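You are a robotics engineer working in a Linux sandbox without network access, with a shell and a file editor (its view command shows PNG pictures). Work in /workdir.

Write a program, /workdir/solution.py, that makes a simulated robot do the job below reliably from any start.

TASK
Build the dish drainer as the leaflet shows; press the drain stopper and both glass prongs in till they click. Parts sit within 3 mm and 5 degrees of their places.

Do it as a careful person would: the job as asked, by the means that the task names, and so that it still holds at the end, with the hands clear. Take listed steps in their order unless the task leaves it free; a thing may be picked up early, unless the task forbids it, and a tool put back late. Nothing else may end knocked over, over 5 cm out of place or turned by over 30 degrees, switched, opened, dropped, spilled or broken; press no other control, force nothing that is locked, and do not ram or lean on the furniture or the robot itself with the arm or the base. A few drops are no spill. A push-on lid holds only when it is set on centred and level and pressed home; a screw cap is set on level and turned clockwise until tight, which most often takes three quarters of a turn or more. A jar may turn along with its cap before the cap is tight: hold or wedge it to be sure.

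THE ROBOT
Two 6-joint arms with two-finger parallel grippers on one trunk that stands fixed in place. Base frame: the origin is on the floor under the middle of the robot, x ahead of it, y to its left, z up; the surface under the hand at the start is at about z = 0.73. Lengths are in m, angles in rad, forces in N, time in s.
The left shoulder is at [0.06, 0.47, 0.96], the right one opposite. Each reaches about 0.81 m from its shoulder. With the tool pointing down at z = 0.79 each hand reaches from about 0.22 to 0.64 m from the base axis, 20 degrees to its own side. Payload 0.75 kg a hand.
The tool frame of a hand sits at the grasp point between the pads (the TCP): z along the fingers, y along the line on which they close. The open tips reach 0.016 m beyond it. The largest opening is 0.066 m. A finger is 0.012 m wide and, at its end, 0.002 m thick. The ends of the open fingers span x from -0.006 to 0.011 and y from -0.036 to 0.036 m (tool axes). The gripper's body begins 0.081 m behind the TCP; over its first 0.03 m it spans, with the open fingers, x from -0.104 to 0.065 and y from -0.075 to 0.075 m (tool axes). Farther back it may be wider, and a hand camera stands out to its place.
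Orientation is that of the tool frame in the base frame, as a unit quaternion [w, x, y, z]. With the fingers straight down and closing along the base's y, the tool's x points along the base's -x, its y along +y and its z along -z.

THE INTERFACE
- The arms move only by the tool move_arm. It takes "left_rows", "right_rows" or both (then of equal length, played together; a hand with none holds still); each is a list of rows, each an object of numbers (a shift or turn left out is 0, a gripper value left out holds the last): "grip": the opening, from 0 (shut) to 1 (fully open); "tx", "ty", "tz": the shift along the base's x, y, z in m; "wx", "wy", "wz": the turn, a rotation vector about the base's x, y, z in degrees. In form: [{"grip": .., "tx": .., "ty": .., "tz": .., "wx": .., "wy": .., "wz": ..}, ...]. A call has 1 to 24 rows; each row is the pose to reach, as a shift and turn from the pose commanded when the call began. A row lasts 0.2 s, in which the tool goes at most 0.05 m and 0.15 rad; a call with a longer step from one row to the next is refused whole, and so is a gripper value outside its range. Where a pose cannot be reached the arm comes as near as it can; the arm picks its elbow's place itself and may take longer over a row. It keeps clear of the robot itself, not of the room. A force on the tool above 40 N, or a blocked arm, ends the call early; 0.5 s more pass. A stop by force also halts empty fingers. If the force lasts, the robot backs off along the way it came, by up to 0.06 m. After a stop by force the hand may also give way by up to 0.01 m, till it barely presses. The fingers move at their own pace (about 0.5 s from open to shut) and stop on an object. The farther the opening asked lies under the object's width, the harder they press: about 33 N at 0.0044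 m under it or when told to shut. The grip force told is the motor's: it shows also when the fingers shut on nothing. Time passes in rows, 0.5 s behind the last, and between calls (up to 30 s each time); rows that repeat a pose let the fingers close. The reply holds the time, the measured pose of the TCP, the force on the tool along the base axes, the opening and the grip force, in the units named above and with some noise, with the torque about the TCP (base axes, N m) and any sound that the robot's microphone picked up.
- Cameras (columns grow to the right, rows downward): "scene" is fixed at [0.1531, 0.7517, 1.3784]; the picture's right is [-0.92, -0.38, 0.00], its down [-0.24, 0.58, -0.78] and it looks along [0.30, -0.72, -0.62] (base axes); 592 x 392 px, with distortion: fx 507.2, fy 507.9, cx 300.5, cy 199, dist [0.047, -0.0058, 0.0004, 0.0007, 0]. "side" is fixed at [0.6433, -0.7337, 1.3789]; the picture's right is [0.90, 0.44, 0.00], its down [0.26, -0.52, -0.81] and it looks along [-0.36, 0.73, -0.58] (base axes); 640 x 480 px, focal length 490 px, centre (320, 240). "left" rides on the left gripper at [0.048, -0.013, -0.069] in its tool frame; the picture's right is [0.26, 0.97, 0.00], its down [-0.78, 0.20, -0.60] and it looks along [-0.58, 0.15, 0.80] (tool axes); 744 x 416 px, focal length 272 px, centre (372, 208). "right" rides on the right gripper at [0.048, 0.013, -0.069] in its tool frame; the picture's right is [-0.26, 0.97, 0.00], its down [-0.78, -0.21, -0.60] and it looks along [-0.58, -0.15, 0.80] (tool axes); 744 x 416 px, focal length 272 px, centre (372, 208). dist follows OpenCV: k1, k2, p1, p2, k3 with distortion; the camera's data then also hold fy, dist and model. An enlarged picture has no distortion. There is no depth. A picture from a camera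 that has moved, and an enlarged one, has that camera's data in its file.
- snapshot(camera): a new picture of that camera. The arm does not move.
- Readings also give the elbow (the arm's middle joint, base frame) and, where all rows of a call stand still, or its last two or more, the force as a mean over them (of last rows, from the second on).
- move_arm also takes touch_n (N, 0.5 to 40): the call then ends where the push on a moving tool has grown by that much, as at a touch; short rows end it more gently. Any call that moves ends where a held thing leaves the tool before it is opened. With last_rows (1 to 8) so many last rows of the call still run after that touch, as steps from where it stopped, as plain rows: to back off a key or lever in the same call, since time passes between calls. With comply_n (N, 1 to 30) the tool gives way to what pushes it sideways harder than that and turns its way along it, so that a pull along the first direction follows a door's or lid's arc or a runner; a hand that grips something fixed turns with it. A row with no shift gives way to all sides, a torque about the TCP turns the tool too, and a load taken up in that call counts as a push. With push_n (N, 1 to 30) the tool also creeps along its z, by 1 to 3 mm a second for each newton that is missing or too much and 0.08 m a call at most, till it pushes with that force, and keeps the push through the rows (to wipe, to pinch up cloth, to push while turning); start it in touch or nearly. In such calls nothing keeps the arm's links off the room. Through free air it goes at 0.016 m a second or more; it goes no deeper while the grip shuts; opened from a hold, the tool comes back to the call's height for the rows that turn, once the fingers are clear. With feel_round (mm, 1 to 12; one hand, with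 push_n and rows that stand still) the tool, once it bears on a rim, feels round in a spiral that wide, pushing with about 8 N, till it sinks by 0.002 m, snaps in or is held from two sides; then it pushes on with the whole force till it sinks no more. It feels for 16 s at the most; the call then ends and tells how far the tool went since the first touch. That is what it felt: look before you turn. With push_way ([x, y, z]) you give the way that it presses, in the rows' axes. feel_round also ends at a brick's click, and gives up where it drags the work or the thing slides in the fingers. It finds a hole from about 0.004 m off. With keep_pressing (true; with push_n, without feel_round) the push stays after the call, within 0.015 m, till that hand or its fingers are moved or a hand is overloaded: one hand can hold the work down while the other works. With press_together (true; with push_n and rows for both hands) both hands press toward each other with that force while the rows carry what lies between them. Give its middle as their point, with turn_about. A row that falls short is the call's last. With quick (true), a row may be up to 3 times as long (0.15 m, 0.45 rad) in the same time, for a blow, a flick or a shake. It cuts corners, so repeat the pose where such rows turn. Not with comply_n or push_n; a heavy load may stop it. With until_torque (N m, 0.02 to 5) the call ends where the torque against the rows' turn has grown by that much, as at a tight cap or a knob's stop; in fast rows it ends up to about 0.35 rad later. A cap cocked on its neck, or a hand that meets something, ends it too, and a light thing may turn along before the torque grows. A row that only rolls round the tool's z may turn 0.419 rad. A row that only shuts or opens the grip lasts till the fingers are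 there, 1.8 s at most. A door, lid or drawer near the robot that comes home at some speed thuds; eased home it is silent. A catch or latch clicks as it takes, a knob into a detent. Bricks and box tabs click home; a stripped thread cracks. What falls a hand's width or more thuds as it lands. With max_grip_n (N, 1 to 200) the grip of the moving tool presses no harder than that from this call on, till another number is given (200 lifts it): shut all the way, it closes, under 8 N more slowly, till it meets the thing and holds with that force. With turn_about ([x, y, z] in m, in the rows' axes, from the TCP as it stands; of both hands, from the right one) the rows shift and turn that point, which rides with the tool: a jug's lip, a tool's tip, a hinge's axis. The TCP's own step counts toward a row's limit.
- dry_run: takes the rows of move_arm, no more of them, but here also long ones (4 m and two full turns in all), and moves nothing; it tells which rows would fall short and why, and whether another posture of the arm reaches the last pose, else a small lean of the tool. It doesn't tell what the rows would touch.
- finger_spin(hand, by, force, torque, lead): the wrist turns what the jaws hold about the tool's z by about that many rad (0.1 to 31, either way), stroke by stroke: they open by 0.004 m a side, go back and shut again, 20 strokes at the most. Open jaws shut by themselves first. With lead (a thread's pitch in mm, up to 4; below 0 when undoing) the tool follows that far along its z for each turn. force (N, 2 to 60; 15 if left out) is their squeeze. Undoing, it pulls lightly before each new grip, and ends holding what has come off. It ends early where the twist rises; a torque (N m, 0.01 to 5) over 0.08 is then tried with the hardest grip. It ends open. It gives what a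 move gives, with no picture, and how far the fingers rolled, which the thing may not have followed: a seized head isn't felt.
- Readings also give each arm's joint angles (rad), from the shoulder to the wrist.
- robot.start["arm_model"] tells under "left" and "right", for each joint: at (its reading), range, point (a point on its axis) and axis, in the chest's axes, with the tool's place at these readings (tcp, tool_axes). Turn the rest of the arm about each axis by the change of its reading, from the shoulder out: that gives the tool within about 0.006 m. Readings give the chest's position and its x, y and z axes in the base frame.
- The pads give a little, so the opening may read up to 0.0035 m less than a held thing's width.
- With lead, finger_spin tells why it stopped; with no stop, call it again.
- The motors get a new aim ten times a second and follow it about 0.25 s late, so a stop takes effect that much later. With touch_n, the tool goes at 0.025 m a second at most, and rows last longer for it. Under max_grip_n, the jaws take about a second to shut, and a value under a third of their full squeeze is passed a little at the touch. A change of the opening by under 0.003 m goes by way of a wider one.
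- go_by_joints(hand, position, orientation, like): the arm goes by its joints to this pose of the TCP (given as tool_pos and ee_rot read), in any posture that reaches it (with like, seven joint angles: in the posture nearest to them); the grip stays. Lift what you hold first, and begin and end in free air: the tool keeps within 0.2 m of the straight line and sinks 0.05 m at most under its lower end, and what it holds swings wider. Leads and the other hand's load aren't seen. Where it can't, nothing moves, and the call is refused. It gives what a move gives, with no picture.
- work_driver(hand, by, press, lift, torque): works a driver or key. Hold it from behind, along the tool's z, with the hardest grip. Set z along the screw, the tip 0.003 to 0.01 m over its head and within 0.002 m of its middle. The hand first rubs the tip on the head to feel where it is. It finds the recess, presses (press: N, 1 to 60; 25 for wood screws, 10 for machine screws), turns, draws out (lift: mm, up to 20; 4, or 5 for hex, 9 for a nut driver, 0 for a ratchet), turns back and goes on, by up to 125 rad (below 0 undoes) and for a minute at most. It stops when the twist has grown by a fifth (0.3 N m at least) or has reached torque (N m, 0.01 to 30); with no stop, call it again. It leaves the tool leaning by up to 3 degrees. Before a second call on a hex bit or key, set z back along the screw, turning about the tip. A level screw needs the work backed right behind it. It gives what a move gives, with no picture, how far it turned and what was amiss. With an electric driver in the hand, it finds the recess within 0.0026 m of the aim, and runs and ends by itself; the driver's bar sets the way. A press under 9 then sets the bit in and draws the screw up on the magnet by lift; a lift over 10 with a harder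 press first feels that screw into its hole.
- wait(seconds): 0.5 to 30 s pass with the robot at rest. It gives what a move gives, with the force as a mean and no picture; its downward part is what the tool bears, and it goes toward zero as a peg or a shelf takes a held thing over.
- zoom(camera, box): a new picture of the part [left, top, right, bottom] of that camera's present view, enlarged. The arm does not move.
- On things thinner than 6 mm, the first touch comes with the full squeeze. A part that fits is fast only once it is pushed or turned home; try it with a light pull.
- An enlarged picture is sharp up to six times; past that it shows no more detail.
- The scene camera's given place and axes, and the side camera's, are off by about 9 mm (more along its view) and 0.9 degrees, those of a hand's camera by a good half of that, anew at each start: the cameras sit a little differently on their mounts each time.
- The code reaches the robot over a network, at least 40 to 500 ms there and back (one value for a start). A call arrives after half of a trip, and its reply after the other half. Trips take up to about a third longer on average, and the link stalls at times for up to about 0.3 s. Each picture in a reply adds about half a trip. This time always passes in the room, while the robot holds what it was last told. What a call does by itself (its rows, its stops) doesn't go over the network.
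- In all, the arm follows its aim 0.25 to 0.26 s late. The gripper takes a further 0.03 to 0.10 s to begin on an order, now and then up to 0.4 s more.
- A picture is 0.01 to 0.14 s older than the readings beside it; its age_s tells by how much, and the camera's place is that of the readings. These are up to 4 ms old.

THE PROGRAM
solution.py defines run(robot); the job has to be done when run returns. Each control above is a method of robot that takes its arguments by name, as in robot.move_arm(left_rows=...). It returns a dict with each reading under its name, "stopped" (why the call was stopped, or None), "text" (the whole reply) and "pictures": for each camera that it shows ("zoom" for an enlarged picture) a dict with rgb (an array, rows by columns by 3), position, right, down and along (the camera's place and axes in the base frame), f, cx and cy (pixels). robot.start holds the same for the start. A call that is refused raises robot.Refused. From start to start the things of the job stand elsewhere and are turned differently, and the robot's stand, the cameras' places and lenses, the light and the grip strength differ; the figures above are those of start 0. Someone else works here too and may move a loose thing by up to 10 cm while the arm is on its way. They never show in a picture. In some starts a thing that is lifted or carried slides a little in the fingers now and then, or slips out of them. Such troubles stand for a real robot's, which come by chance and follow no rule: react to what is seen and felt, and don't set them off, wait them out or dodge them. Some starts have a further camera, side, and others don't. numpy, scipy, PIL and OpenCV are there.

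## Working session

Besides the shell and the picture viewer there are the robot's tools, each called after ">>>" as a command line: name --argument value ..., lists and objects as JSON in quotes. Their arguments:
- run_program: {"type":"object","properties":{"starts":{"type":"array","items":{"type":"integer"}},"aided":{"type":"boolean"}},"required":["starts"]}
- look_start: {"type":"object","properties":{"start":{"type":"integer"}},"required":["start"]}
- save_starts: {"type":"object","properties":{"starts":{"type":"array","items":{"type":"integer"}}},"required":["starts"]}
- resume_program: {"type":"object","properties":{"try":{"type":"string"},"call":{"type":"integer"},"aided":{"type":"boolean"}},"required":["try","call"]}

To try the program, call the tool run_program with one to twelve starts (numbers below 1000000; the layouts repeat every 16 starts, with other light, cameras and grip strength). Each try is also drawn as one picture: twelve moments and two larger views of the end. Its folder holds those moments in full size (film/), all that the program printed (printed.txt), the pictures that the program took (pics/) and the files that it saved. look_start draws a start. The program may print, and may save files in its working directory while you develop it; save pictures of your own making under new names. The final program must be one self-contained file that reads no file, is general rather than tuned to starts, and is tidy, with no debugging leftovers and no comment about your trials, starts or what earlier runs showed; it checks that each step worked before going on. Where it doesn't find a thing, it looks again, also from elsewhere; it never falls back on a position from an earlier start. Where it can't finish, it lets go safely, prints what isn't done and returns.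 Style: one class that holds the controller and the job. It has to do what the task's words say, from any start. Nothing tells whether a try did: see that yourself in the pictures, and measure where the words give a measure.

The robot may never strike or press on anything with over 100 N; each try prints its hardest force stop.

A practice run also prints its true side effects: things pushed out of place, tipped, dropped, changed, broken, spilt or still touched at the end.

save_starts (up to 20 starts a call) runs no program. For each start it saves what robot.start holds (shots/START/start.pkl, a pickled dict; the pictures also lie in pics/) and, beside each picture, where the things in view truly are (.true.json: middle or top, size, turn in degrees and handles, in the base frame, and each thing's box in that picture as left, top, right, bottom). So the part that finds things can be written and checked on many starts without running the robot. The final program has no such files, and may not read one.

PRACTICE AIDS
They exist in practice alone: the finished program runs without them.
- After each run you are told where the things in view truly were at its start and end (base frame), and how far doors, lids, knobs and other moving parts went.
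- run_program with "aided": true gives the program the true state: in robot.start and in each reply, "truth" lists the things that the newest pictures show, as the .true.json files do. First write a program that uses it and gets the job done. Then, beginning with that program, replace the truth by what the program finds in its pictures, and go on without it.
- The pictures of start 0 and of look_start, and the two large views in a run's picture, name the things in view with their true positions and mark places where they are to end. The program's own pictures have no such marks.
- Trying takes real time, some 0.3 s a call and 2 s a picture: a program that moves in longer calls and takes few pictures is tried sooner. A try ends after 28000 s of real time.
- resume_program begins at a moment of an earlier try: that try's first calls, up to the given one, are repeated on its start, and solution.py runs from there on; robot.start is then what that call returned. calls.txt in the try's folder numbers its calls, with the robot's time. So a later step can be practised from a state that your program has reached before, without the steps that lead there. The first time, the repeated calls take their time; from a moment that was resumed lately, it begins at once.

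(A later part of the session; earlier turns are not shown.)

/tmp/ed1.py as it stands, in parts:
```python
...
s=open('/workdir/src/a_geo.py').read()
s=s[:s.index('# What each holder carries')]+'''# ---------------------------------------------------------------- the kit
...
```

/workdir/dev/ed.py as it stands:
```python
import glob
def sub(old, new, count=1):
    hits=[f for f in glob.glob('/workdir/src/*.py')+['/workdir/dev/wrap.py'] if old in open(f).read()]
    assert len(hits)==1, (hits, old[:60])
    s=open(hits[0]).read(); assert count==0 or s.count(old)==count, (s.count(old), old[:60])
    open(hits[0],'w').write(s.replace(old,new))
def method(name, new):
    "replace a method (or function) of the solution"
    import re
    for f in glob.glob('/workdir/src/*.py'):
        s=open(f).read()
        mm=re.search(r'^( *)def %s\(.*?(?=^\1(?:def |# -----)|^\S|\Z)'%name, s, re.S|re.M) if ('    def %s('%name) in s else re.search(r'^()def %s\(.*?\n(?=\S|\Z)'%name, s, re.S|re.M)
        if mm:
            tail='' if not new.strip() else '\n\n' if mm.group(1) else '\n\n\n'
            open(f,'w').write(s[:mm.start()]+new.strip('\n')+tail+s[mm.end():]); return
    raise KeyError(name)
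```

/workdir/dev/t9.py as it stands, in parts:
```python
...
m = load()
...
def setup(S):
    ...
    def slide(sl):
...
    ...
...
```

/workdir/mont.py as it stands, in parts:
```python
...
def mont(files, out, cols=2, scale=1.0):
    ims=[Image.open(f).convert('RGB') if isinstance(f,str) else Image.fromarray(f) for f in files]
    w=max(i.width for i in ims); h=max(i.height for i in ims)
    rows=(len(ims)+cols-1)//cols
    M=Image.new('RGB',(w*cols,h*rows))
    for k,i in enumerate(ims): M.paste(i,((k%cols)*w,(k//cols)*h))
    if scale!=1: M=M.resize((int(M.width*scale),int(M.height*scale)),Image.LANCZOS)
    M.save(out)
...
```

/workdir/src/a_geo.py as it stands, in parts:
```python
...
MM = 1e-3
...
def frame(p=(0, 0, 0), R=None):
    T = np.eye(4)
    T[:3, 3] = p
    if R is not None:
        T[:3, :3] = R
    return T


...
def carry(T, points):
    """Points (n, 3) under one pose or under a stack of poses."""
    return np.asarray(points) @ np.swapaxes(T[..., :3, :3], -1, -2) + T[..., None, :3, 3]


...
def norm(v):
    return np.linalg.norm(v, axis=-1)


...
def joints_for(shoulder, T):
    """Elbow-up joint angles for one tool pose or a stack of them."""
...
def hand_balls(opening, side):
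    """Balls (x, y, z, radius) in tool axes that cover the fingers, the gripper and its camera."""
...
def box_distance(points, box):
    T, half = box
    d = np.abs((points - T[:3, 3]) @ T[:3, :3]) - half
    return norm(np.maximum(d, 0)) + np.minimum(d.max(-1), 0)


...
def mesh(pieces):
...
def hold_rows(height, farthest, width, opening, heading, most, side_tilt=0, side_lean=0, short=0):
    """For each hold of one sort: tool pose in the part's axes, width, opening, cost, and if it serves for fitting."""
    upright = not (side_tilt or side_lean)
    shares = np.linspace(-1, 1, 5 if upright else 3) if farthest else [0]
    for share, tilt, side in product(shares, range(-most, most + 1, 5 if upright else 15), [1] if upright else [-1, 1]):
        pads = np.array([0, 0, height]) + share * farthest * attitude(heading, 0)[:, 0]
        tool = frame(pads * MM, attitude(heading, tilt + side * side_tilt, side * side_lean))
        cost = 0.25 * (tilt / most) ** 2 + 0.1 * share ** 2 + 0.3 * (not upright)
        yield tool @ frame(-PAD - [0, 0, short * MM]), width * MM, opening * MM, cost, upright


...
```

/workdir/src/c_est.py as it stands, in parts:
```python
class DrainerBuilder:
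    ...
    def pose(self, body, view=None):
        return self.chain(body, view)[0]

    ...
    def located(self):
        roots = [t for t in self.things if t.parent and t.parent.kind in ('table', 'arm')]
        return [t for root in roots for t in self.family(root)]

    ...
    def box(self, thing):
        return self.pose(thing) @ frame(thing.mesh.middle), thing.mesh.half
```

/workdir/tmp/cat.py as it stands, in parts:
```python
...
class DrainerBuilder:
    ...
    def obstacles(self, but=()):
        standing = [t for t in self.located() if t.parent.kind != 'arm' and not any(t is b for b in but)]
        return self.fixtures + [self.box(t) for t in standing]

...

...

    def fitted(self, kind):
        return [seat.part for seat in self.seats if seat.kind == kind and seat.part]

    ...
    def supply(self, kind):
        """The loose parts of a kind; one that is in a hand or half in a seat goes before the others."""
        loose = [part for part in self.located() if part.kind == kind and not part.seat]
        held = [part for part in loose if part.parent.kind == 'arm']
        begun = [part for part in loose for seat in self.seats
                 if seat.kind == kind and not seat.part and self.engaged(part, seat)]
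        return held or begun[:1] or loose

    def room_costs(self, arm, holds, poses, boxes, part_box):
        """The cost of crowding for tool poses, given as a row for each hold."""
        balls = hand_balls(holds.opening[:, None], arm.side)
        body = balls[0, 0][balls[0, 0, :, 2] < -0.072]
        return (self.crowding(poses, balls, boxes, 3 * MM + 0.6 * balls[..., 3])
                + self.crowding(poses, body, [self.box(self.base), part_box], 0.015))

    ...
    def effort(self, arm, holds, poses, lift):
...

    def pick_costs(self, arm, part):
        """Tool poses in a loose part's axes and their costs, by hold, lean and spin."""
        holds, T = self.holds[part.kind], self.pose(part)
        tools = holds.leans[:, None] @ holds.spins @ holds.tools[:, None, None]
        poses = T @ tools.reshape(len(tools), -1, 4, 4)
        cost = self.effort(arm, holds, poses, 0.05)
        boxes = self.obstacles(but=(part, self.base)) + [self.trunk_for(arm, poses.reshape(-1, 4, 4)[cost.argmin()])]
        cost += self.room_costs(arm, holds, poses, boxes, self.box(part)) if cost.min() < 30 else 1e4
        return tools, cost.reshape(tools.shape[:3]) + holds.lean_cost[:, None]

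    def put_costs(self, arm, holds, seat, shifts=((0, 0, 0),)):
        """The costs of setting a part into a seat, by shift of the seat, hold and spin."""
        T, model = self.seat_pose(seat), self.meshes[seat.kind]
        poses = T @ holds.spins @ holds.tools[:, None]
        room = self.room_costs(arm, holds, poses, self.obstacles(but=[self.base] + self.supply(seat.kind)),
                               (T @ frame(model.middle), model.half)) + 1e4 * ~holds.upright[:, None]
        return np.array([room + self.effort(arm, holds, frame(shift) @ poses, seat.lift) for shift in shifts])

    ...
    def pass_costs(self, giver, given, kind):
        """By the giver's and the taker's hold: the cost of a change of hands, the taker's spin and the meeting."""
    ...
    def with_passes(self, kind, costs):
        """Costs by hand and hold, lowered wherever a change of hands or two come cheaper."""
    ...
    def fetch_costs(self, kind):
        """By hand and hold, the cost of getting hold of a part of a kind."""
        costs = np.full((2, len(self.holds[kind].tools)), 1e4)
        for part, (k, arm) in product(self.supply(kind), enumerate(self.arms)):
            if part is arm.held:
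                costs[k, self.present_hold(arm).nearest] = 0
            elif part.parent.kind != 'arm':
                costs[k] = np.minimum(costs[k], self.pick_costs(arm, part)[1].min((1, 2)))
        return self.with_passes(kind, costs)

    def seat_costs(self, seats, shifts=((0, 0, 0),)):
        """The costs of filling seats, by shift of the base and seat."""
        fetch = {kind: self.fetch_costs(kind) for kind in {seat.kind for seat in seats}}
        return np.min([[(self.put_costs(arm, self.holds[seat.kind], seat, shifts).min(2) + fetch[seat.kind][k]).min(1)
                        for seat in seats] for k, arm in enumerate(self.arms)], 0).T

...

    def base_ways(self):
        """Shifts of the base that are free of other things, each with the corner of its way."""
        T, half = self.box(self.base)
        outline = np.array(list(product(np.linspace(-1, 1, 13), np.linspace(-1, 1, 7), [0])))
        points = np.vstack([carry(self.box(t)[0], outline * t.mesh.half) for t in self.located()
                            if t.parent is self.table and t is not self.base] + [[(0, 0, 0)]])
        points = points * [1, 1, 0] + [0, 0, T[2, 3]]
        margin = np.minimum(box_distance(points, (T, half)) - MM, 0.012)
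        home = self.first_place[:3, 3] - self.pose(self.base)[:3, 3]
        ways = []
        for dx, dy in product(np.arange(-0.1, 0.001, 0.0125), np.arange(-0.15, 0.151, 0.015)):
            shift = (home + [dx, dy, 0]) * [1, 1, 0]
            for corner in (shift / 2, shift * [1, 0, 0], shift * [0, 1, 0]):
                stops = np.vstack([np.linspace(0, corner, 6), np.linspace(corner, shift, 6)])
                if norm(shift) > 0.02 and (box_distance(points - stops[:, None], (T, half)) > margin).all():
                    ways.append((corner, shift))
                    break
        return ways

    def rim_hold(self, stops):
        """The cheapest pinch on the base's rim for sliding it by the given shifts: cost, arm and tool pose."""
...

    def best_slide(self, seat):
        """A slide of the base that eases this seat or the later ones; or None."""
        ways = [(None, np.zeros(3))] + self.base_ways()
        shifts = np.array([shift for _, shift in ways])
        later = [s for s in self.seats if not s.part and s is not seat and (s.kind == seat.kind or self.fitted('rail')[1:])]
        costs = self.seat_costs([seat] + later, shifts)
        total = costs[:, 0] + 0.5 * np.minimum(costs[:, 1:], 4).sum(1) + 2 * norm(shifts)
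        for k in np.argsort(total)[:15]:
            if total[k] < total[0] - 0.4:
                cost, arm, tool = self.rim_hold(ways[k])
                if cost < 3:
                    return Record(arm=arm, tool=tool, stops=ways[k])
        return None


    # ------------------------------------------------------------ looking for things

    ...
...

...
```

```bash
                self.line(arm, raised(self.pose(arm), seat.depth + 0.022 - self.offset(part, seat)[1]), 0.007)
            for height in (0.014, 0.006):
                self.lower(plan, seat.depth + height)
                self.inspect(plan)
            self.lower(plan, seat.depth + 0.002)
            if self.sink(plan):
                return True
            self.relax(arm)
            self.inspect(plan)
        return False

    def entered(self, plan):
        aside, height = self.offset(plan.part, plan.seat)
        return aside < 4.5 * MM and height < plan.seat.depth - 4 * MM

    def let_go(self, arm, onto):
        opening = self.present_hold(arm).opening[0]
        self.hand_over(arm.held, onto, [0.7 * MM] * 3 + [DEG] * 3)
        arm.held = None
        self.withdraw(arm, opening)

    def install(self, plan):
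        arm, part, seat = plan.arm, plan.part, plan.seat
        home = self.place(plan)
        if not home:
            arm.failed.append(self.tool_over(plan, 0))
        # A part that sticks half way is let go, as pulling it out would take other parts along.
        if home or self.entered(plan):
            self.let_go(arm, self.base)
            views = [self.close_up(self.other(arm), self.sights(seat, -0.02, 0.02)), self.snapshot(arm)]
            self.confirm(self.base, views, MM)
            if self.sits(part, seat, views) and (home or part.kind not in ROUND):
                return self.settle(part, seat)
        else:
            self.lift(arm)
        raise RuntimeError('the %s is not home' % part.kind)

    def sits(self, part, seat, views):
        """Measures a part on its own and tells whether it is down in a seat."""
        self.loosen(part.slot, [MM] * 3 + [DEG] * 3)
        if self.fit_all(views, [part]) < 0.3:
            self.lose(part)
            return False
        aside, height = self.offset(part, seat)
        return aside < 5 * MM and height < 3 * MM

    def settle(self, part, seat):
        """Records that a part sits in a seat."""
        wobble = 0.15 if seat.kind in ('rail', 'cup') else 1.5
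        self.put(part, self.base, seat.rel, np.r_[[0.4 * MM] * 3, wobble * DEG, wobble * DEG, 0.3 * DEG])
        part.seat, seat.part = seat, part

    def deliver(self, arm, seat):
        """Sets the held part into a seat, or passes it to the other hand if that comes cheaper."""
        held, holds, taker = self.present_hold(arm), self.holds[seat.kind], self.other(arm)
        direct = self.put_costs(arm, held, seat)[0, 0]
        costs, spins, meetings = (table[0] for table in self.pass_costs(arm, held, seat.kind))
        spins = holds.spins[spins]
        tools = spins @ holds.tools
        costs = costs + self.costs_ahead(seat)[int(taker is self.arms[1])] + self.mistrust(taker, meetings @ tools)
        if direct.min() < costs.min():
            self.install(Record(arm=arm, part=arm.held, seat=seat, spin=holds.spins[direct.argmin()]))
        else:
            k = costs.argmin()
            self.change_hands(Record(arm=taker, part=arm.held, hold=k, spin=spins[k], tool=tools[k]), meetings[k])

    def put_back(self, arm):
        """Sets the held part down where it came from."""
        home, held = arm.held.home, self.present_hold(arm)
        spin = held.spins[self.put_costs(arm, held, home).argmin()]
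        with suppress(RuntimeError):
            self.place(Record(arm=arm, part=arm.held, seat=home, spin=spin))
        if arm.held:
            self.let_go(arm, home.parent)

    # ------------------------------------------------------------ the job

    def waiting(self):
        return [seat for seat in self.seats if not seat.part]

    def next_seat(self, kind):
        """The seat to fill next with a part of a kind, and the cost of doing so."""
        seats = [seat for seat in self.waiting() if seat.kind == kind]
        seats = [seat for seat in seats if self.engaged(self.supply(kind)[0], seat)] or seats
        if kind == 'hoop':
            # Hoops go in from their holder's side, so that none has to pass between two others.
            side = np.sign(self.pose(self.supply(kind)[0].home.parent)[1, 3])
            seats = [max(seats, key=lambda seat: side * self.seat_pose(seat)[1, 3])]
        costs = self.seat_costs(seats)[0]
        return seats[costs.argmin()], costs.min()

    def advance(self):
        """Takes one step toward the finished drainer from whatever state things are in."""
        kind = self.waiting()[0].kind
        wanted = self.wanted(kind)
        if wanted:
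            return self.search(wanted[0])
        arm = next((arm for arm in self.arms if arm.held), None)
        if arm:
            with suppress(RuntimeError):
                self.measure_held(arm, [self.snapshot(arm)])
        seat, cost = self.next_seat(kind)
        # A slide shakes the hoops, so the base is best brought to its last place before them.
        before_hoops = kind == 'hoop' and not (self.fitted('hoop') or arm or seat.slides)
        slide = (before_hoops or cost > self.EASY) and seat.slides < 2 and self.best_slide(seat)
        if slide:
            seat.slides += 1
            self.slide_base(slide)
        elif arm:
            self.deliver(arm, seat)
        else:
            self.pick(self.best_pick(seat), seat)

    def build(self):
        with suppress(RuntimeError):
            self.survey()
        fewest, patience = len(self.seats), self.PATIENCE
        while self.waiting() and patience:
            try:
                self.advance()
            except RuntimeError as trouble:
                print('Setback:', trouble)
            patience = self.PATIENCE if len(self.waiting()) < fewest else patience - 1
            fewest = min(fewest, len(self.waiting()))
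        for arm in self.arms:
            with suppress(RuntimeError):
                if arm.held:
                    self.put_back(arm)
        for arm in self.arms:
            with suppress(RuntimeError):
                self.park(arm)
        if self.waiting():
            print('Not fitted:', ', '.join(seat.kind for seat in self.waiting()))


def run(robot):
    DrainerBuilder(robot).build()
E
cat > /tmp/ed2.py <<'E'
from ed import *
sub('from itertools import product\n','from contextlib import suppress\nfrom itertools import product\n')
sub('from scipy.spatial.transform','from scipy.spatial.distance import cdist\nfrom scipy.spatial.transform')
sub('def moved(T, step):','''def apart(poses, T):
    """How unlike T each of a stack of poses is, as a length."""
    return np.linalg.norm((poses - T) * [0.07, 0.07, 0.07, 1], axis=(-2, -1))


def moved(T, step):''')
method('effort','''
    def mistrust(self, arm, poses):
        """A cost for tool poses like those at which the arm has failed."""
        return sum(1.5 * np.exp(-(apart(poses, failed) / 0.025) ** 2) for failed in arm.failed)

    def effort(self, arm, holds, poses, lift):
        """The cost of reaching tool poses, given as a row for each hold, and of lifting from them."""
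        reach = np.maximum(strain(arm.shoulder, poses), strain(arm.shoulder, raised(poses, lift)))
        return holds.cost[:, None] + reach + self.mistrust(arm, poses)
''')
sub('''    # Plans that cost more than this call for a slide of the base or a change of hands.
    EASY = 1.3
''','''    # A seat that costs more than this calls for a slide of the base.
    EASY = 1.3
    # So many steps may pass without another part going in.
    PATIENCE = 24
    RIM_OPENING = 0.016
''')
sub('''        self.first_place = None
        self.seats = [new_seat(*step) for step in STEPS]
''','''        for kind in ('hoop holder', 'prong holder', 'divider rack', 'rail', 'rail', 'stopper', 'cup'):
            self.new_thing(kind)
        self.first_place = None
        self.seats = seats_on(self.base, STEPS)
        self.holds = {kind: all_holds(kind) for kind in HOLDS}
''')
sub("q=None, held=None, play=np.zeros(6),\n","q=None, held=None, play=np.zeros(6), failed=[],\n")
method('new_thing','''
    def new_thing(self, kind, home=None):
        thing = Record(kind=kind, mesh=self.meshes[kind], parent=None, rel=np.eye(4), slot=self.new_slot(np.zeros(6)),
                       home=home, seat=None, lost_at=None)
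        self.things.append(thing)
        for place in seats_on(thing, STOCK.get(kind, [])):
            along = 3 * MM if place.kind == 'divider' else MM
            self.put(self.new_thing(place.kind, place), thing, place.rel, [along, MM, 0.5 * MM] + [DEG] * 3)
        return thing
''')
sub('''    def take_readings(self''','''    def free_arms(self):
        return [arm for arm in self.arms if not arm.held]

    def take_readings(self''')
sub('''    def located(self):''','''    def root(self, thing):
        return thing if thing.parent.kind in ('table', 'arm') else self.root(thing.parent)

    def located(self):''')
method('find','''
    def trial(self, thing, views, parent, rel, sd):
        """How well a guess at a thing's place suits the views, and what the filter would know with it."""
        before = self.x.copy(), self.P.copy()
        self.put(thing, parent, rel, sd)
        support = self.fit_all(self.clearest(views, thing), self.family(thing))
        outcome = Record(support=support, merit=support, parent=parent, rel=rel, x=self.x, P=self.P)
        thing.parent, (self.x, self.P) = None, before
        return outcome

    def standing_trials(self, thing, views, near):
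        guesses = self.candidates(thing, views, near)
        if thing is self.base:
            guesses = [(score, rel @ flat(yaw=turn)) for score, rel in guesses[:2] for turn in (0, np.pi)]
        sd = self.slide_sd(np.eye(4), 5 * MM, min(4 * MM / thing.mesh.half.max(), 8 * DEG))
        trials = [self.trial(thing, views, self.table, rel, sd) for _, rel in guesses]
        for trial, (score, _) in zip(trials, guesses):
            trial.merit += score
        return trials

    def find(self, thing, views, near=None):
        """Searches views for a thing that stands in its holder, or on the table within near = (point, radius)."""
        home = thing.home
        if home and home.parent is not self.table:
            trials = [self.trial(thing, views, home.parent, home.rel, [2 * MM, MM, MM] + [2 * DEG] * 3)]
        else:
            trials = self.standing_trials(thing, views, near)
        best = max((trial for trial in trials if trial.support > 0.45), key=lambda trial: trial.merit, default=None)
        if best:
            thing.parent, thing.rel, self.x, self.P = best.parent, best.rel, best.x, best.P
        if self.base.parent and self.first_place is None:
            self.note_surroundings()
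        return bool(best)

    def note_surroundings(self):
        """Marks the space behind the base, where the leaflet leans, as one to keep out of."""
        self.first_place = frame(self.pose(self.base)[:3, 3])
        leaflet = self.first_place @ frame((0.13, 0, 0), rot((0, 30 * DEG, 0))) @ frame((0.05, 0, 0.155))
        self.fixtures.append((leaflet, np.array([0.05, 0.22, 0.155])))
''')
sub('''    def candidates(self, thing, views, rest, near):
        """Poses on the table, best first, at which the colours suit a thing that lies as in rest."""
        self.put(thing, self.table, rest, np.zeros(6))''','''    def candidates(self, thing, views, near):
        """Poses on the table, best first, at which the colours suit a standing thing."""
        self.put(thing, self.table, np.eye(4), np.zeros(6))''')
sub(".argmax()]) @ rest))",".argmax()])))")
method('send','''
    def send(self, arm, commands, opening=None):
        """Plays joint commands as rows. Raises RuntimeError where they end early or a held part is gone."""
        grip = {} if opening is None else {'grip': float(np.clip(opening / OPENING, 0, 1))}
        dense = [arm.command]
        for q in commands:
            step = gap(forward(arm.shoulder, dense[-1])[0], forward(arm.shoulder, q)[0])
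            dense.extend(np.linspace(dense[-1], q, 2 + int(max(norm(step[:3]) / 0.045, norm(step[3:]) / 0.14)))[1:])
        for first in range(1, len(dense), 24):
            origin, batch = forward(arm.shoulder, arm.command)[0], dense[first:first + 24]
            steps = [gap(origin, forward(arm.shoulder, q)[0]) / [1, 1, 1, DEG, DEG, DEG] for q in batch]
            rows = [dict(zip(('tx', 'ty', 'tz', 'wx', 'wy', 'wz'), step.tolist()), **grip) for step in steps]
            try:
                reply = self.robot.move_arm(**{arm.name + '_rows': rows})
            except self.robot.Refused as refusal:
                raise RuntimeError(str(refusal)) from refusal
            self.take_readings(reply)
            arm.command = batch[-1]
            trouble = reply['stopped'] or next((key for key in reply if 'out of reach' in key), '')
            if trouble:
                arm.command, arm.play = arm.q, np.zeros(6)
            for hand in self.arms:
                if hand.held and (hand.opening < MM or 'left the tool' in trouble):
                    trouble = 'the %s slipped out of the fingers' % hand.held.kind
                    self.lose(hand.held)
            if trouble:
                raise RuntimeError(trouble)
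''')
method('crowding','''
    def trunk_for(self, arm, T):
        """The robot keeps its commands clear of its trunk: the box that this amounts to for a tool near T."""
        q = self.joints_to(arm, T)
        command = forward(arm.shoulder, q + FRICTION_PLAY)[0]
        return self.tool_chain(arm, q)[0] @ inverse(command) @ TRUNK_BOX[0], TRUNK_BOX[1]

    def crowding(self, poses, balls, boxes, margin):
        """A cost for tool poses at which the hand's balls come near to boxes."""
        centres = carry(poses, balls[..., :3])
        room = np.min([box_distance(centres, box) for box in boxes], 0) - balls[..., 3]
        return tightness(room, margin).max(-1)
''')
method('route','''
    def route(self, arm, goal, descend=True):
        """Joint waypoints to a pose, or to a place over it. Long ways lead over the top of everything."""
        start, balls, boxes = self.pose(arm), self.carried_balls(arm), self.obstacles()
        levels = [0.15, 0.2, 0.29] + [0, 0.1] * bool(norm((goal - start)[:2, 3]) < 0.1)
        options = []
        for level in TABLE + np.array(levels):
            up, over = (raised(T, max(level - (carry(T, balls[:, :3])[:, 2] - balls[:, 3]).min(), 0))
                        for T in (start, goal))
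            up, over = (drawn_in(arm.shoulder, high, max(0.565, norm(wrist_of(low) - arm.shoulder)))
                        for high, low in ((up, start), (over, goal)))
            across = np.linspace(self.joints_to(arm, up), self.joints_to(arm, over), 16)
            poses = np.array([self.tool_chain(arm, q)[0] for q in across])
            options.append((self.crowding(poses, balls, boxes, 0.03).max() + 0.5 * level, level, up, over, across))
        _, _, up, over, across = min(options, key=lambda option: option[:2])
        return self.straight(arm, start, up) + list(across[1:]) + self.straight(arm, over, goal if descend else over)
''')
method('travel','''
    def travel(self, arm, goal, opening=None, descend=True):
        way = self.route(arm, goal, descend)
        if self.elbow_room(arm, way) < 0.04:
            self.park(self.other(arm))
        self.follow(arm, way, 0.028 if arm.held else 0.04, opening)
''')
E
python3 - <<'E'
exec(open('/tmp/ed2.py').read())
E
cat > t9.py <<'E'
"offline planning on true layouts"
from off import *
m = load()
EXTRA={10:('prong holder',.711,-.224,91)}
for S,d in ((1,'014_start1'),(3,'015_start3'),(6,'015_start6'),(7,'014_start7')):
    k='prong holder' if S in (1,6) else 'divider rack'
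    l=[l for l in open(f'/workdir/runs/{d}/log.txt') if f'find {k} True' in l][0]; v=l.split('[')[1].replace(']','').split(); EXTRA[S]=(k,float(v[0]),float(v[1]),float(v[3]))
HOLDS=None
def setup(S):
    global HOLDS
    st=pickle.load(open(f'/workdir/shots/{S}/start.pkl','rb'))
    b=m.DrainerBuilder(types.SimpleNamespace(start=st)); tr=truths(S); HOLDS=b.holds=HOLDS or b.holds
    if S in EXTRA: tr.append(dict(name=EXTRA[S][0],centre=EXTRA[S][1:3],yaw=EXTRA[S][3]))
    for th in b.things:
        if th.parent: continue
        t=[t for t in tr if t['name']==NAME.get(th.kind,th.kind)][0]; tr.remove(t)
        b.put(th,b.table,m.flat(*t['centre'][:2],0,np.radians(t['yaw'])),np.zeros(6))
    b.note_surroundings()
    return b
def desc(b,g):
    T=g.tool@m.frame(m.PAD); return '%s%d/%d'%(g.arm.name[0].upper(),round(np.degrees(np.arccos(-T[2,2]))),round(1e3*m.norm(T[:2,3])))
def simulate(b):
    out=[]
    def slide(sl):
        out.append('[SLIDE %s%s]'%(sl.arm.name[0],np.round(sl.stops[-1][:2]*100).astype(int))); b.base.rel=m.frame(sl.stops[-1])@b.base.rel
    def take(g):
        b.put(g.part,g.arm,m.inverse(b.holds[g.part.kind].tools[g.hold]),np.zeros(6)); g.arm.held=g.part; b.other(g.arm).held=None
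    def pick(g,seat):
        c=b.seat_costs([seat])[0,0]; out.append(' %s%s:%.1f%s'%(seat.kind[0],desc(b,g),c,'!!'*bool(c>2.5))); take(g)
    def change(g,M): out.append('>%s(%d)'%(desc(b,g),np.degrees(np.arccos(min(1,M[2,2]))))); take(g)
    def install(plan):
        s=m.strain(plan.arm.shoulder,b.tool_over(plan,0.03))
        if s>1: out.append('{%.1f}'%s)
        plan.arm.held=None; b.settle(plan.part,plan.seat)
    b.slide_base,b.install,b.pick,b.change_hands=slide,install,pick,change; b.snapshot=b.measure_held=lambda *a:None
    while b.waiting() and len(out)<40: b.advance()
    return ''.join(out)
if __name__=='__main__':
  for S in map(int, sys.argv[1:]):
    b=setup(S); t0=time.time(); print(S,simulate(b),'%.0fs'%(time.time()-t0),flush=True)
E
python3 t9.py 0 14
```

```text
0  sR10/0:0.1 rL5/0:0.1 rL25/60:0.6[SLIDE l[-10   4]] hL0/0:0.1 hL0/0:0.1 hL0/0:0.1 hL5/0:0.1 hL15/0:0.2 cR0/0:0.1 dR10/0:0.2 pR15/0:0.1 pR15/0:0.1 17s
14  sR20/0:0.3 rR5/0:0.1 rR16/30:0.9[SLIDE r[-10   6]] hL30/0:0.3 hL50/19:1.6>R20/19(30) hL50/19:1.6>R20/19(30) hL50/19:1.6>R20/19(30) hL55/19:1.6>R15/19(29) cR10/0:0.1 dR10/0:0.4 pR10/0:0.1 pR20/0:0.2 20s
```

```bash
cd /workdir/dev && (OMP_NUM_THREADS=1 python3 t9.py 1 2 3 4 5 6 7 > /tmp/o1 2>&1 & OMP_NUM_THREADS=1 python3 t9.py 8 9 10 11 12 13 15 > /tmp/o2 2>&1; wait); cat /tmp/o1 /tmp/o2
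```

```text
1  sR5/0:0.1 rL0/30:0.2 rL30/60:0.9[SLIDE l[-10   1]] hL5/0:0.1 hL5/0:0.1 hL5/0:0.1 hL15/0:0.1 hL20/10:0.2 cR20/0:0.2 dR30/0:0.3 pR15/0:0.1 pR20/0:0.1 16s
2  sR0/0:0.0 rL15/30:0.3[SLIDE r[ 0 -5]] rL30/60:4.5!![SLIDE r[-6  4]]>R30/60(0)[SLIDE l[-4  1]] hL5/0:0.1 hL10/0:0.1 hL20/0:0.2 hL25/10:0.5 hL35/19:1.5 cR0/0:0.1 dR10/0:0.1 pR5/0:0.0 pR5/0:0.0 14s
3  sR20/0:0.2 rL0/0:0.1 rL20/60:0.6[SLIDE l[-10  -2]] hL0/0:0.0 hL0/0:0.0 hL0/0:0.0 hL0/0:0.1 hL10/0:0.1 cR30/0:0.4 dR40/0:0.6 pR20/0:0.1 pR30/0:0.3 12s
4  sR30/0:0.4 rL5/0:0.1 rL30/30:1.2[SLIDE l[-10  -2]] hL0/0:0.0 hL0/0:0.1 hL5/0:0.1 hL15/0:0.1 hL20/10:0.4 cR15/0:0.2 dR30/0:0.3 pR10/0:0.1 pR15/0:0.1 11s
5  sR5/0:0.0 rR0/0:0.1 rR25/30:0.5[SLIDE l[-10   9]] hL0/0:0.1 hL0/0:0.1 hL0/0:0.1 hL5/0:0.1 hL15/0:0.2 cR5/0:0.0 dR0/0:0.1 pR0/0:0.0 pR0/0:0.0 13s
6  sR20/0:0.1 rL5/0:0.1 rR19/30:1.0[SLIDE r[-9  4]] hL0/0:0.0 hL0/0:0.1 hL0/0:0.1 hL5/0:0.1 hL15/0:0.2 cR5/0:0.1 dR5/0:0.1 pR0/0:0.0 pR0/0:0.0 13s
7  sR0/0:0.0 rR5/0:0.1 rL5/60:1.2>R25/60(0)[SLIDE l[-10   7]] hL0/0:0.0 hL0/0:0.1 hL5/0:0.1 hL15/0:0.1 hL20/10:0.3 cR5/0:0.1 dR5/0:0.1 pR0/0:0.0 pR0/0:0.0 12s
8  sR5/0:0.0 rL5/0:0.1 rL25/30:0.5[SLIDE l[-8  6]] hL0/0:0.0 hL0/0:0.0 hL0/0:0.1 hL5/0:0.1 hL15/0:0.1 cR0/0:0.1 dR10/0:0.1 pR0/0:0.0 pR5/0:0.0 16s
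9  sR0/0:0.3 rL10/30:0.2 rR30/60:1.1[SLIDE r[-10   1]] hL0/0:0.1 hL5/0:0.1 hL20/0:0.2 hL25/10:0.7 hL50/19:2.1>R20/19(29) cR5/0:0.1 dR0/0:0.1 pR0/0:0.0 pR0/0:0.0 14s
10  sR5/0:0.0 rL15/30:0.3[SLIDE l[-5  7]] rL25/30:0.4[SLIDE l[-5 -1]] hL0/0:0.0 hL0/0:0.0 hL5/0:0.1 hL15/0:0.1 hL20/10:0.2 cR25/12:0.4 dR40/0:0.5 pR40/0:0.6 pR45/0:1.0 13s
11  sR10/0:0.1 rL0/30:0.2 rL30/60:0.9[SLIDE l[-10   1]] hL0/0:0.0 hL0/0:0.0 hL5/0:0.1 hL15/0:0.1 hL20/0:0.2 cR20/12:0.3 dR35/0:0.5 pR10/0:0.1 pR15/0:0.1 12s
12  sR35/0:0.7 rR0/0:0.1 rR20/60:0.5[SLIDE r[-10   3]] hL5/0:0.1 hL15/0:0.1 hL20/10:0.3 hL25/19:1.8 hL15/19:3.9!!>R55/19(29)>L90/19(29)>R10/9(30) cR0/0:0.1 dR5/0:0.1 pR0/0:0.0 pR0/0:0.0 17s
13  sR5/0:0.0 rR15/30:0.3[SLIDE r[-10   4]] rR20/60:0.6 hL10/0:0.1 hL15/0:0.1 hL20/10:0.3 hL30/10:1.0 hL30/19:3.4!!>R40/19(0) cR0/0:0.0 dR10/0:0.2 pR5/0:0.1 pR10/0:0.1 14s
15  sR0/0:0.0 rL21/0:1.4 rL26/60:2.2 hL0/0:0.0 hL0/0:0.0 hL0/0:0.1 hL5/0:0.1 hL15/0:0.2 cR25/0:0.3 dR35/0:0.4 pR5/0:0.0 pR15/0:0.1 13s
```

```bash
cd /workdir/dev && python3 - <<'E'
from ed import *
sub('from scipy.spatial.distance','from scipy.optimize import linear_sum_assignment\nfrom scipy.spatial.distance')
method('costs_ahead','''
    def costs_ahead(self, seat, shift=(0, 0, 0)):
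        """By hand and hold, the cost of getting a held part into a seat."""
        holds = self.holds[seat.kind]
        return self.with_passes(seat.kind, [self.put_costs(arm, holds, seat, [shift])[0].min(1) for arm in self.arms])
''')
method('best_pick','''
    def best_pick(self, seat, shift=(0, 0, 0)):
        """The part, the hand and the hold to begin with for a seat, leaving suitable parts for the seats like it."""
        parts, holds = self.supply(seat.kind), self.holds[seat.kind]
        seats = ([seat] + [s for s in self.waiting() if s.kind == seat.kind and s is not seat])[:len(parts)]
        ahead = np.array([self.costs_ahead(s, shift) for s in seats])
        picks = np.array([[self.pick_costs(arm, part) for arm in self.arms] for part in parts])
        picks[picks > picks.min((1, 2, 3, 4), keepdims=True) + 2] = np.inf
        total = picks + ahead[:, None, :, :, None, None]
        least = total.min((2, 3, 4, 5))
        least[1:] = 0.8 * np.minimum(least[1:], 5)
        choice = linear_sum_assignment(least)[1][0]
        hand, hold, lean, spin = np.unravel_index(total[0, choice].argmin(), picks.shape[1:])
        return Record(arm=self.arms[hand], part=parts[choice], hold=hold, spin=holds.spins[spin],
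                      tool=holds.leans[lean] @ holds.spins[spin] @ holds.tools[hold])
''')
method('pick_costs','''
    def pick_costs(self, arm, part):
        """The costs of taking a loose part, by hold, lean and spin."""
        holds = self.holds[part.kind]
        poses = self.pose(part) @ (holds.leans[:, None] @ holds.spins).reshape(-1, 4, 4) @ holds.tools[:, None]
        cost = self.effort(arm, holds, poses, 0.05)
        boxes = self.obstacles(but=(part, self.base)) + [self.trunk_for(arm, poses.reshape(-1, 4, 4)[cost.argmin()])]
        cost += self.room_costs(arm, holds, poses, boxes, self.box(part)) if cost.min() < 30 else 1e4
        return cost.reshape(len(cost), len(holds.leans), -1) + holds.lean_cost[:, None]
''')
sub('self.pick_costs(arm, part)[1].min((1, 2))','self.pick_costs(arm, part).min((1, 2))')
method('base_ways','''
    def base_ways(self, but=()):
        """Shifts of the base that are free of the other things, each with the corner of its way."""
        T, half = self.box(self.base)
        others = [t for t in self.located() if t.parent is self.table and not any(t is b for b in [self.base, *but])]
        outline = np.array(list(product(np.linspace(-1, 1, 13), np.linspace(-1, 1, 7), [0])))
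        points = np.reshape([carry(self.box(t)[0], outline * t.mesh.half) for t in others], (-1, 3))
        points[:, 2] = T[2, 3]
        margin = np.minimum(box_distance(points, (T, half)) - MM, 0.012)
        home = self.first_place[:3, 3] - self.pose(self.base)[:3, 3]
        ways = []
        for dx, dy in product(np.arange(-0.1, 0.001, 0.0125), np.arange(-0.15, 0.151, 0.015)):
            shift = (home + [dx, dy, 0]) * [1, 1, 0]
            for corner in (shift / 2, shift * [1, 0, 0], shift * [0, 1, 0]):
                stops = np.vstack([np.linspace(0, corner, 6), np.linspace(corner, shift, 6)])
                if norm(shift) > 0.02 and (box_distance(points - stops[:, None], (T, half)) > margin).all():
                    ways.append((corner, shift))
                    break
        return ways
''')
method('best_slide','''
    def best_slide(self, seat):
        """A slide of the base that eases this seat or the later ones, or None. The seat's part may be in its way."""
        free, parts = [(None, np.zeros(3))] + self.base_ways(), self.supply(seat.kind)
        ways = free + (self.base_ways(but=parts) if len(parts) == 1 and parts[0].parent is self.table else [])
        shifts, blocked = np.array([shift for _, shift in ways]), np.arange(len(ways)) >= len(free)
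        later = [s for s in self.waiting() if s is not seat and (s.kind == seat.kind or len(self.fitted('rail')) == 2)]
        costs = self.seat_costs([seat] + later, shifts)
        total = costs[:, 0] + 0.5 * np.minimum(costs[:, 1:], 4).sum(1) + 2 * norm(shifts) + 0.5 * blocked
        for k in np.argsort(total)[:15]:
            if total[k] < total[0] - 0.4:
                cost, arm, tool = self.rim_hold(ways[k])
                if cost < 3:
                    return Record(arm=arm, tool=tool, stops=ways[k], blocked=blocked[k])
        return None
''')
sub('''        if slide:
            seat.slides += 1''','''        if slide and slide.blocked:
            self.pick(self.best_pick(seat, slide.stops[-1]), seat)
        elif slide:
            seat.slides += 1''')
sub('''    def waiting(self):
        return [seat for seat in self.seats if not seat.part]

''','')
sub('''    def fitted(self, kind):''','''    def waiting(self):
        return [seat for seat in self.seats if not seat.part]

    def fitted(self, kind):''')
E
(OMP_NUM_THREADS=1 python3 t9.py 2 7 9 10 > /tmp/o1 2>&1 & OMP_NUM_THREADS=1 python3 t9.py 12 13 14 15 > /tmp/o2 2>&1; wait); cat /tmp/o1 /tmp/o2
```

```text
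2  sR0/0:0.0 rL15/30:0.3 rR10/30:7.0!![SLIDE l[-10  -8]][SLIDE l[0 9]] hL5/0:0.1 hL10/0:0.1 hL20/0:0.2 hL25/10:0.5 hL90/20:1.6>R20/10(29) cR0/0:0.1 dR10/0:0.1 pR5/0:0.0 pR5/0:0.0 19s
7  sR0/0:0.0 rL20/30:0.1 rR15/60:0.4[SLIDE l[-10   7]] hL0/0:0.0 hL0/0:0.0 hL5/0:0.1 hL15/0:0.1 hL20/10:0.3 cR5/0:0.1 dR5/0:0.1 pR0/0:0.0 pR0/0:0.0 13s
9  sR0/0:0.3 rL10/30:0.2 rR30/60:1.1[SLIDE r[-10   1]] hL0/0:0.1 hL5/0:0.1 hL20/0:0.2 hL20/19:0.6 hL50/19:1.7>R20/19(30) cR5/0:0.1 dR0/0:0.1 pR0/0:0.0 pR0/0:0.0 15s
10  sR5/0:0.0 rL15/30:0.3[SLIDE l[-5  7]] rL25/30:0.4[SLIDE l[-5 -1]] hL0/0:0.0 hL0/0:0.0 hL5/0:0.1 hL15/0:0.1 hL20/10:0.2 cR25/12:0.4 dR40/0:0.5 pR40/0:0.6 pR45/0:1.0 15s
12  sR35/0:0.7 rR0/0:0.1 rR20/60:0.5[SLIDE r[-10   3]] hL5/0:0.1 hL15/0:0.1 hL20/10:0.4 hL90/19:1.5>R10/9(30) hL90/19:1.4>R10/9(30) cR0/0:0.1 dR5/0:0.1 pR0/0:0.0 pR0/0:0.0 19s
13  sR5/0:0.0 rR15/30:0.3[SLIDE r[-10   4]] rR20/60:0.6 hL10/0:0.1 hL15/0:0.1 hL20/10:0.3 hL25/19:1.0 hL50/19:2.6!!>R20/19(30) cR0/0:0.0 dR10/0:0.2 pR5/0:0.1 pR10/0:0.1 14s
14  sR20/0:0.3 rR5/0:0.1 rR16/30:0.9[SLIDE r[-10   6]] hL30/0:0.3 hL50/19:1.6>R20/19(30) hL50/19:1.6>R20/19(30) hL50/19:1.6>R20/19(30) hL55/19:1.6>R15/19(29) cR10/0:0.1 dR10/0:0.4 pR10/0:0.1 pR20/0:0.2 22s
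15  sR0/0:0.0 rL21/0:1.4 rL26/60:2.2 hL0/0:0.0 hL0/0:0.0 hL0/0:0.1 hL5/0:0.1 hL15/0:0.2 cR25/0:0.3 dR35/0:0.4 pR5/0:0.0 pR15/0:0.1 14s
```

```bash
cd /workdir/dev && python3 - <<'E'
from ed import *
sub("0.1 * share ** 2 + 0.3 * (not upright)","0.1 * share ** 2 + (not upright)")
sub("        cost = self.effort(arm, holds, poses, 0.05)\n","        cost = self.effort(arm, holds, poses, 0.05) + 10 * (poses[..., 2, 2] > -0.5)\n")
E
cat > t21.py <<'E'
from t9 import *
b=setup(14); ims=[]
for kind in ('hoop','rail','stopper','prong','cup','divider'):
    H=b.holds[kind]; t0=time.time(); c,s,M=b.pass_costs(b.arms[0],H,kind)
    if kind in('stopper','prong'): c=c+100*~H.upright
    i,j=np.unravel_index(c.argmin(),c.shape); im=np.full((360,520,3),255,np.uint8); o=[]
    for arm,tool,op,col in ((b.arms[0],H.tools[i],H.opening[i],(255,0,0)),(b.arms[1],H.spins[s[i,j]]@H.tools[j],H.opening[j],(0,0,255))):
        T=M[i,j]@tool; B=m.hand_balls(op,arm.side); P=m.carry(T,B[:,:3]); o.append('%s z%s q%s'%(np.round((tool@m.frame(m.PAD))[:3,3]*1e3),T[:3,2].round(1),m.joints_for(arm.shoulder,T).round(1)[3:]))
        for p,r in zip(P,B[:,3]):
            cv2.circle(im,(int(260-p[1]*1000),int(300-(p[2]-.99)*1000)),int(r*1000),col,1)
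    for p in m.carry(M[i,j],b.meshes[kind].V): cv2.circle(im,(int(260-p[1]*1000),int(300-(p[2]-.99)*1000)),1,(0,150,0),1)
    ims.append(im); print(kind,len(H.tools),'%.1fs %.2f'%(time.time()-t0,c.min()),*o)
mont(ims,'/workdir/tmp/a.png',3)
E
python3 t21.py
```

```text
hoop 157 1.0s 0.78 [ 0. 19. 98.] z[-0.3 -0.6 -0.8] q[-0.7  1.5 -1.7] [ -0. -10.  98.] z[ 0.3  0.6 -0.8] q[ 0.1  0.7 -0.1]
rail 105 0.5s 0.78 [60.  0. 14.] z[-0.2 -0.3 -0.9] q[-0.3  1.5 -1.8] [-60.   0.  14.] z[ 0.2  0.3 -0.9] q[ 0.   1.1 -0.1]
stopper 45 0.8s 1.47 [ 2.  0. 20.] z[-0.  -0.9 -0.5] q[-1.3  0.7 -1.5] [ 0.  0. 20.] z[ 0.1  0.5 -0.9] q[0.3 1.  0.8]
prong 33 0.5s 1.44 [ 3.  0. 60.] z[-0.4 -0.8 -0.5] q[-1.1  1.3 -1.4] [  0.   0. 104.] z[ 0.3  0.4 -0.9] q[ 0.   1.  -0.1]
cup 95 0.4s 0.88 [ 0. 24. 78.] z[-0.3 -0.5 -0.8] q[-0.6  1.5 -1.8] [ -0. -12.  78.] z[ 0.3  0.6 -0.8] q[ 0.1  0.7 -0.1]
divider 124 0.6s 0.95 [12.  0. 99.] z[-0.4 -0.6 -0.7] q[-0.8  1.4 -1.7] [-12.   0.  99.] z[ 0.3  0.6 -0.8] q[ 0.1  0.7 -0.1]
```

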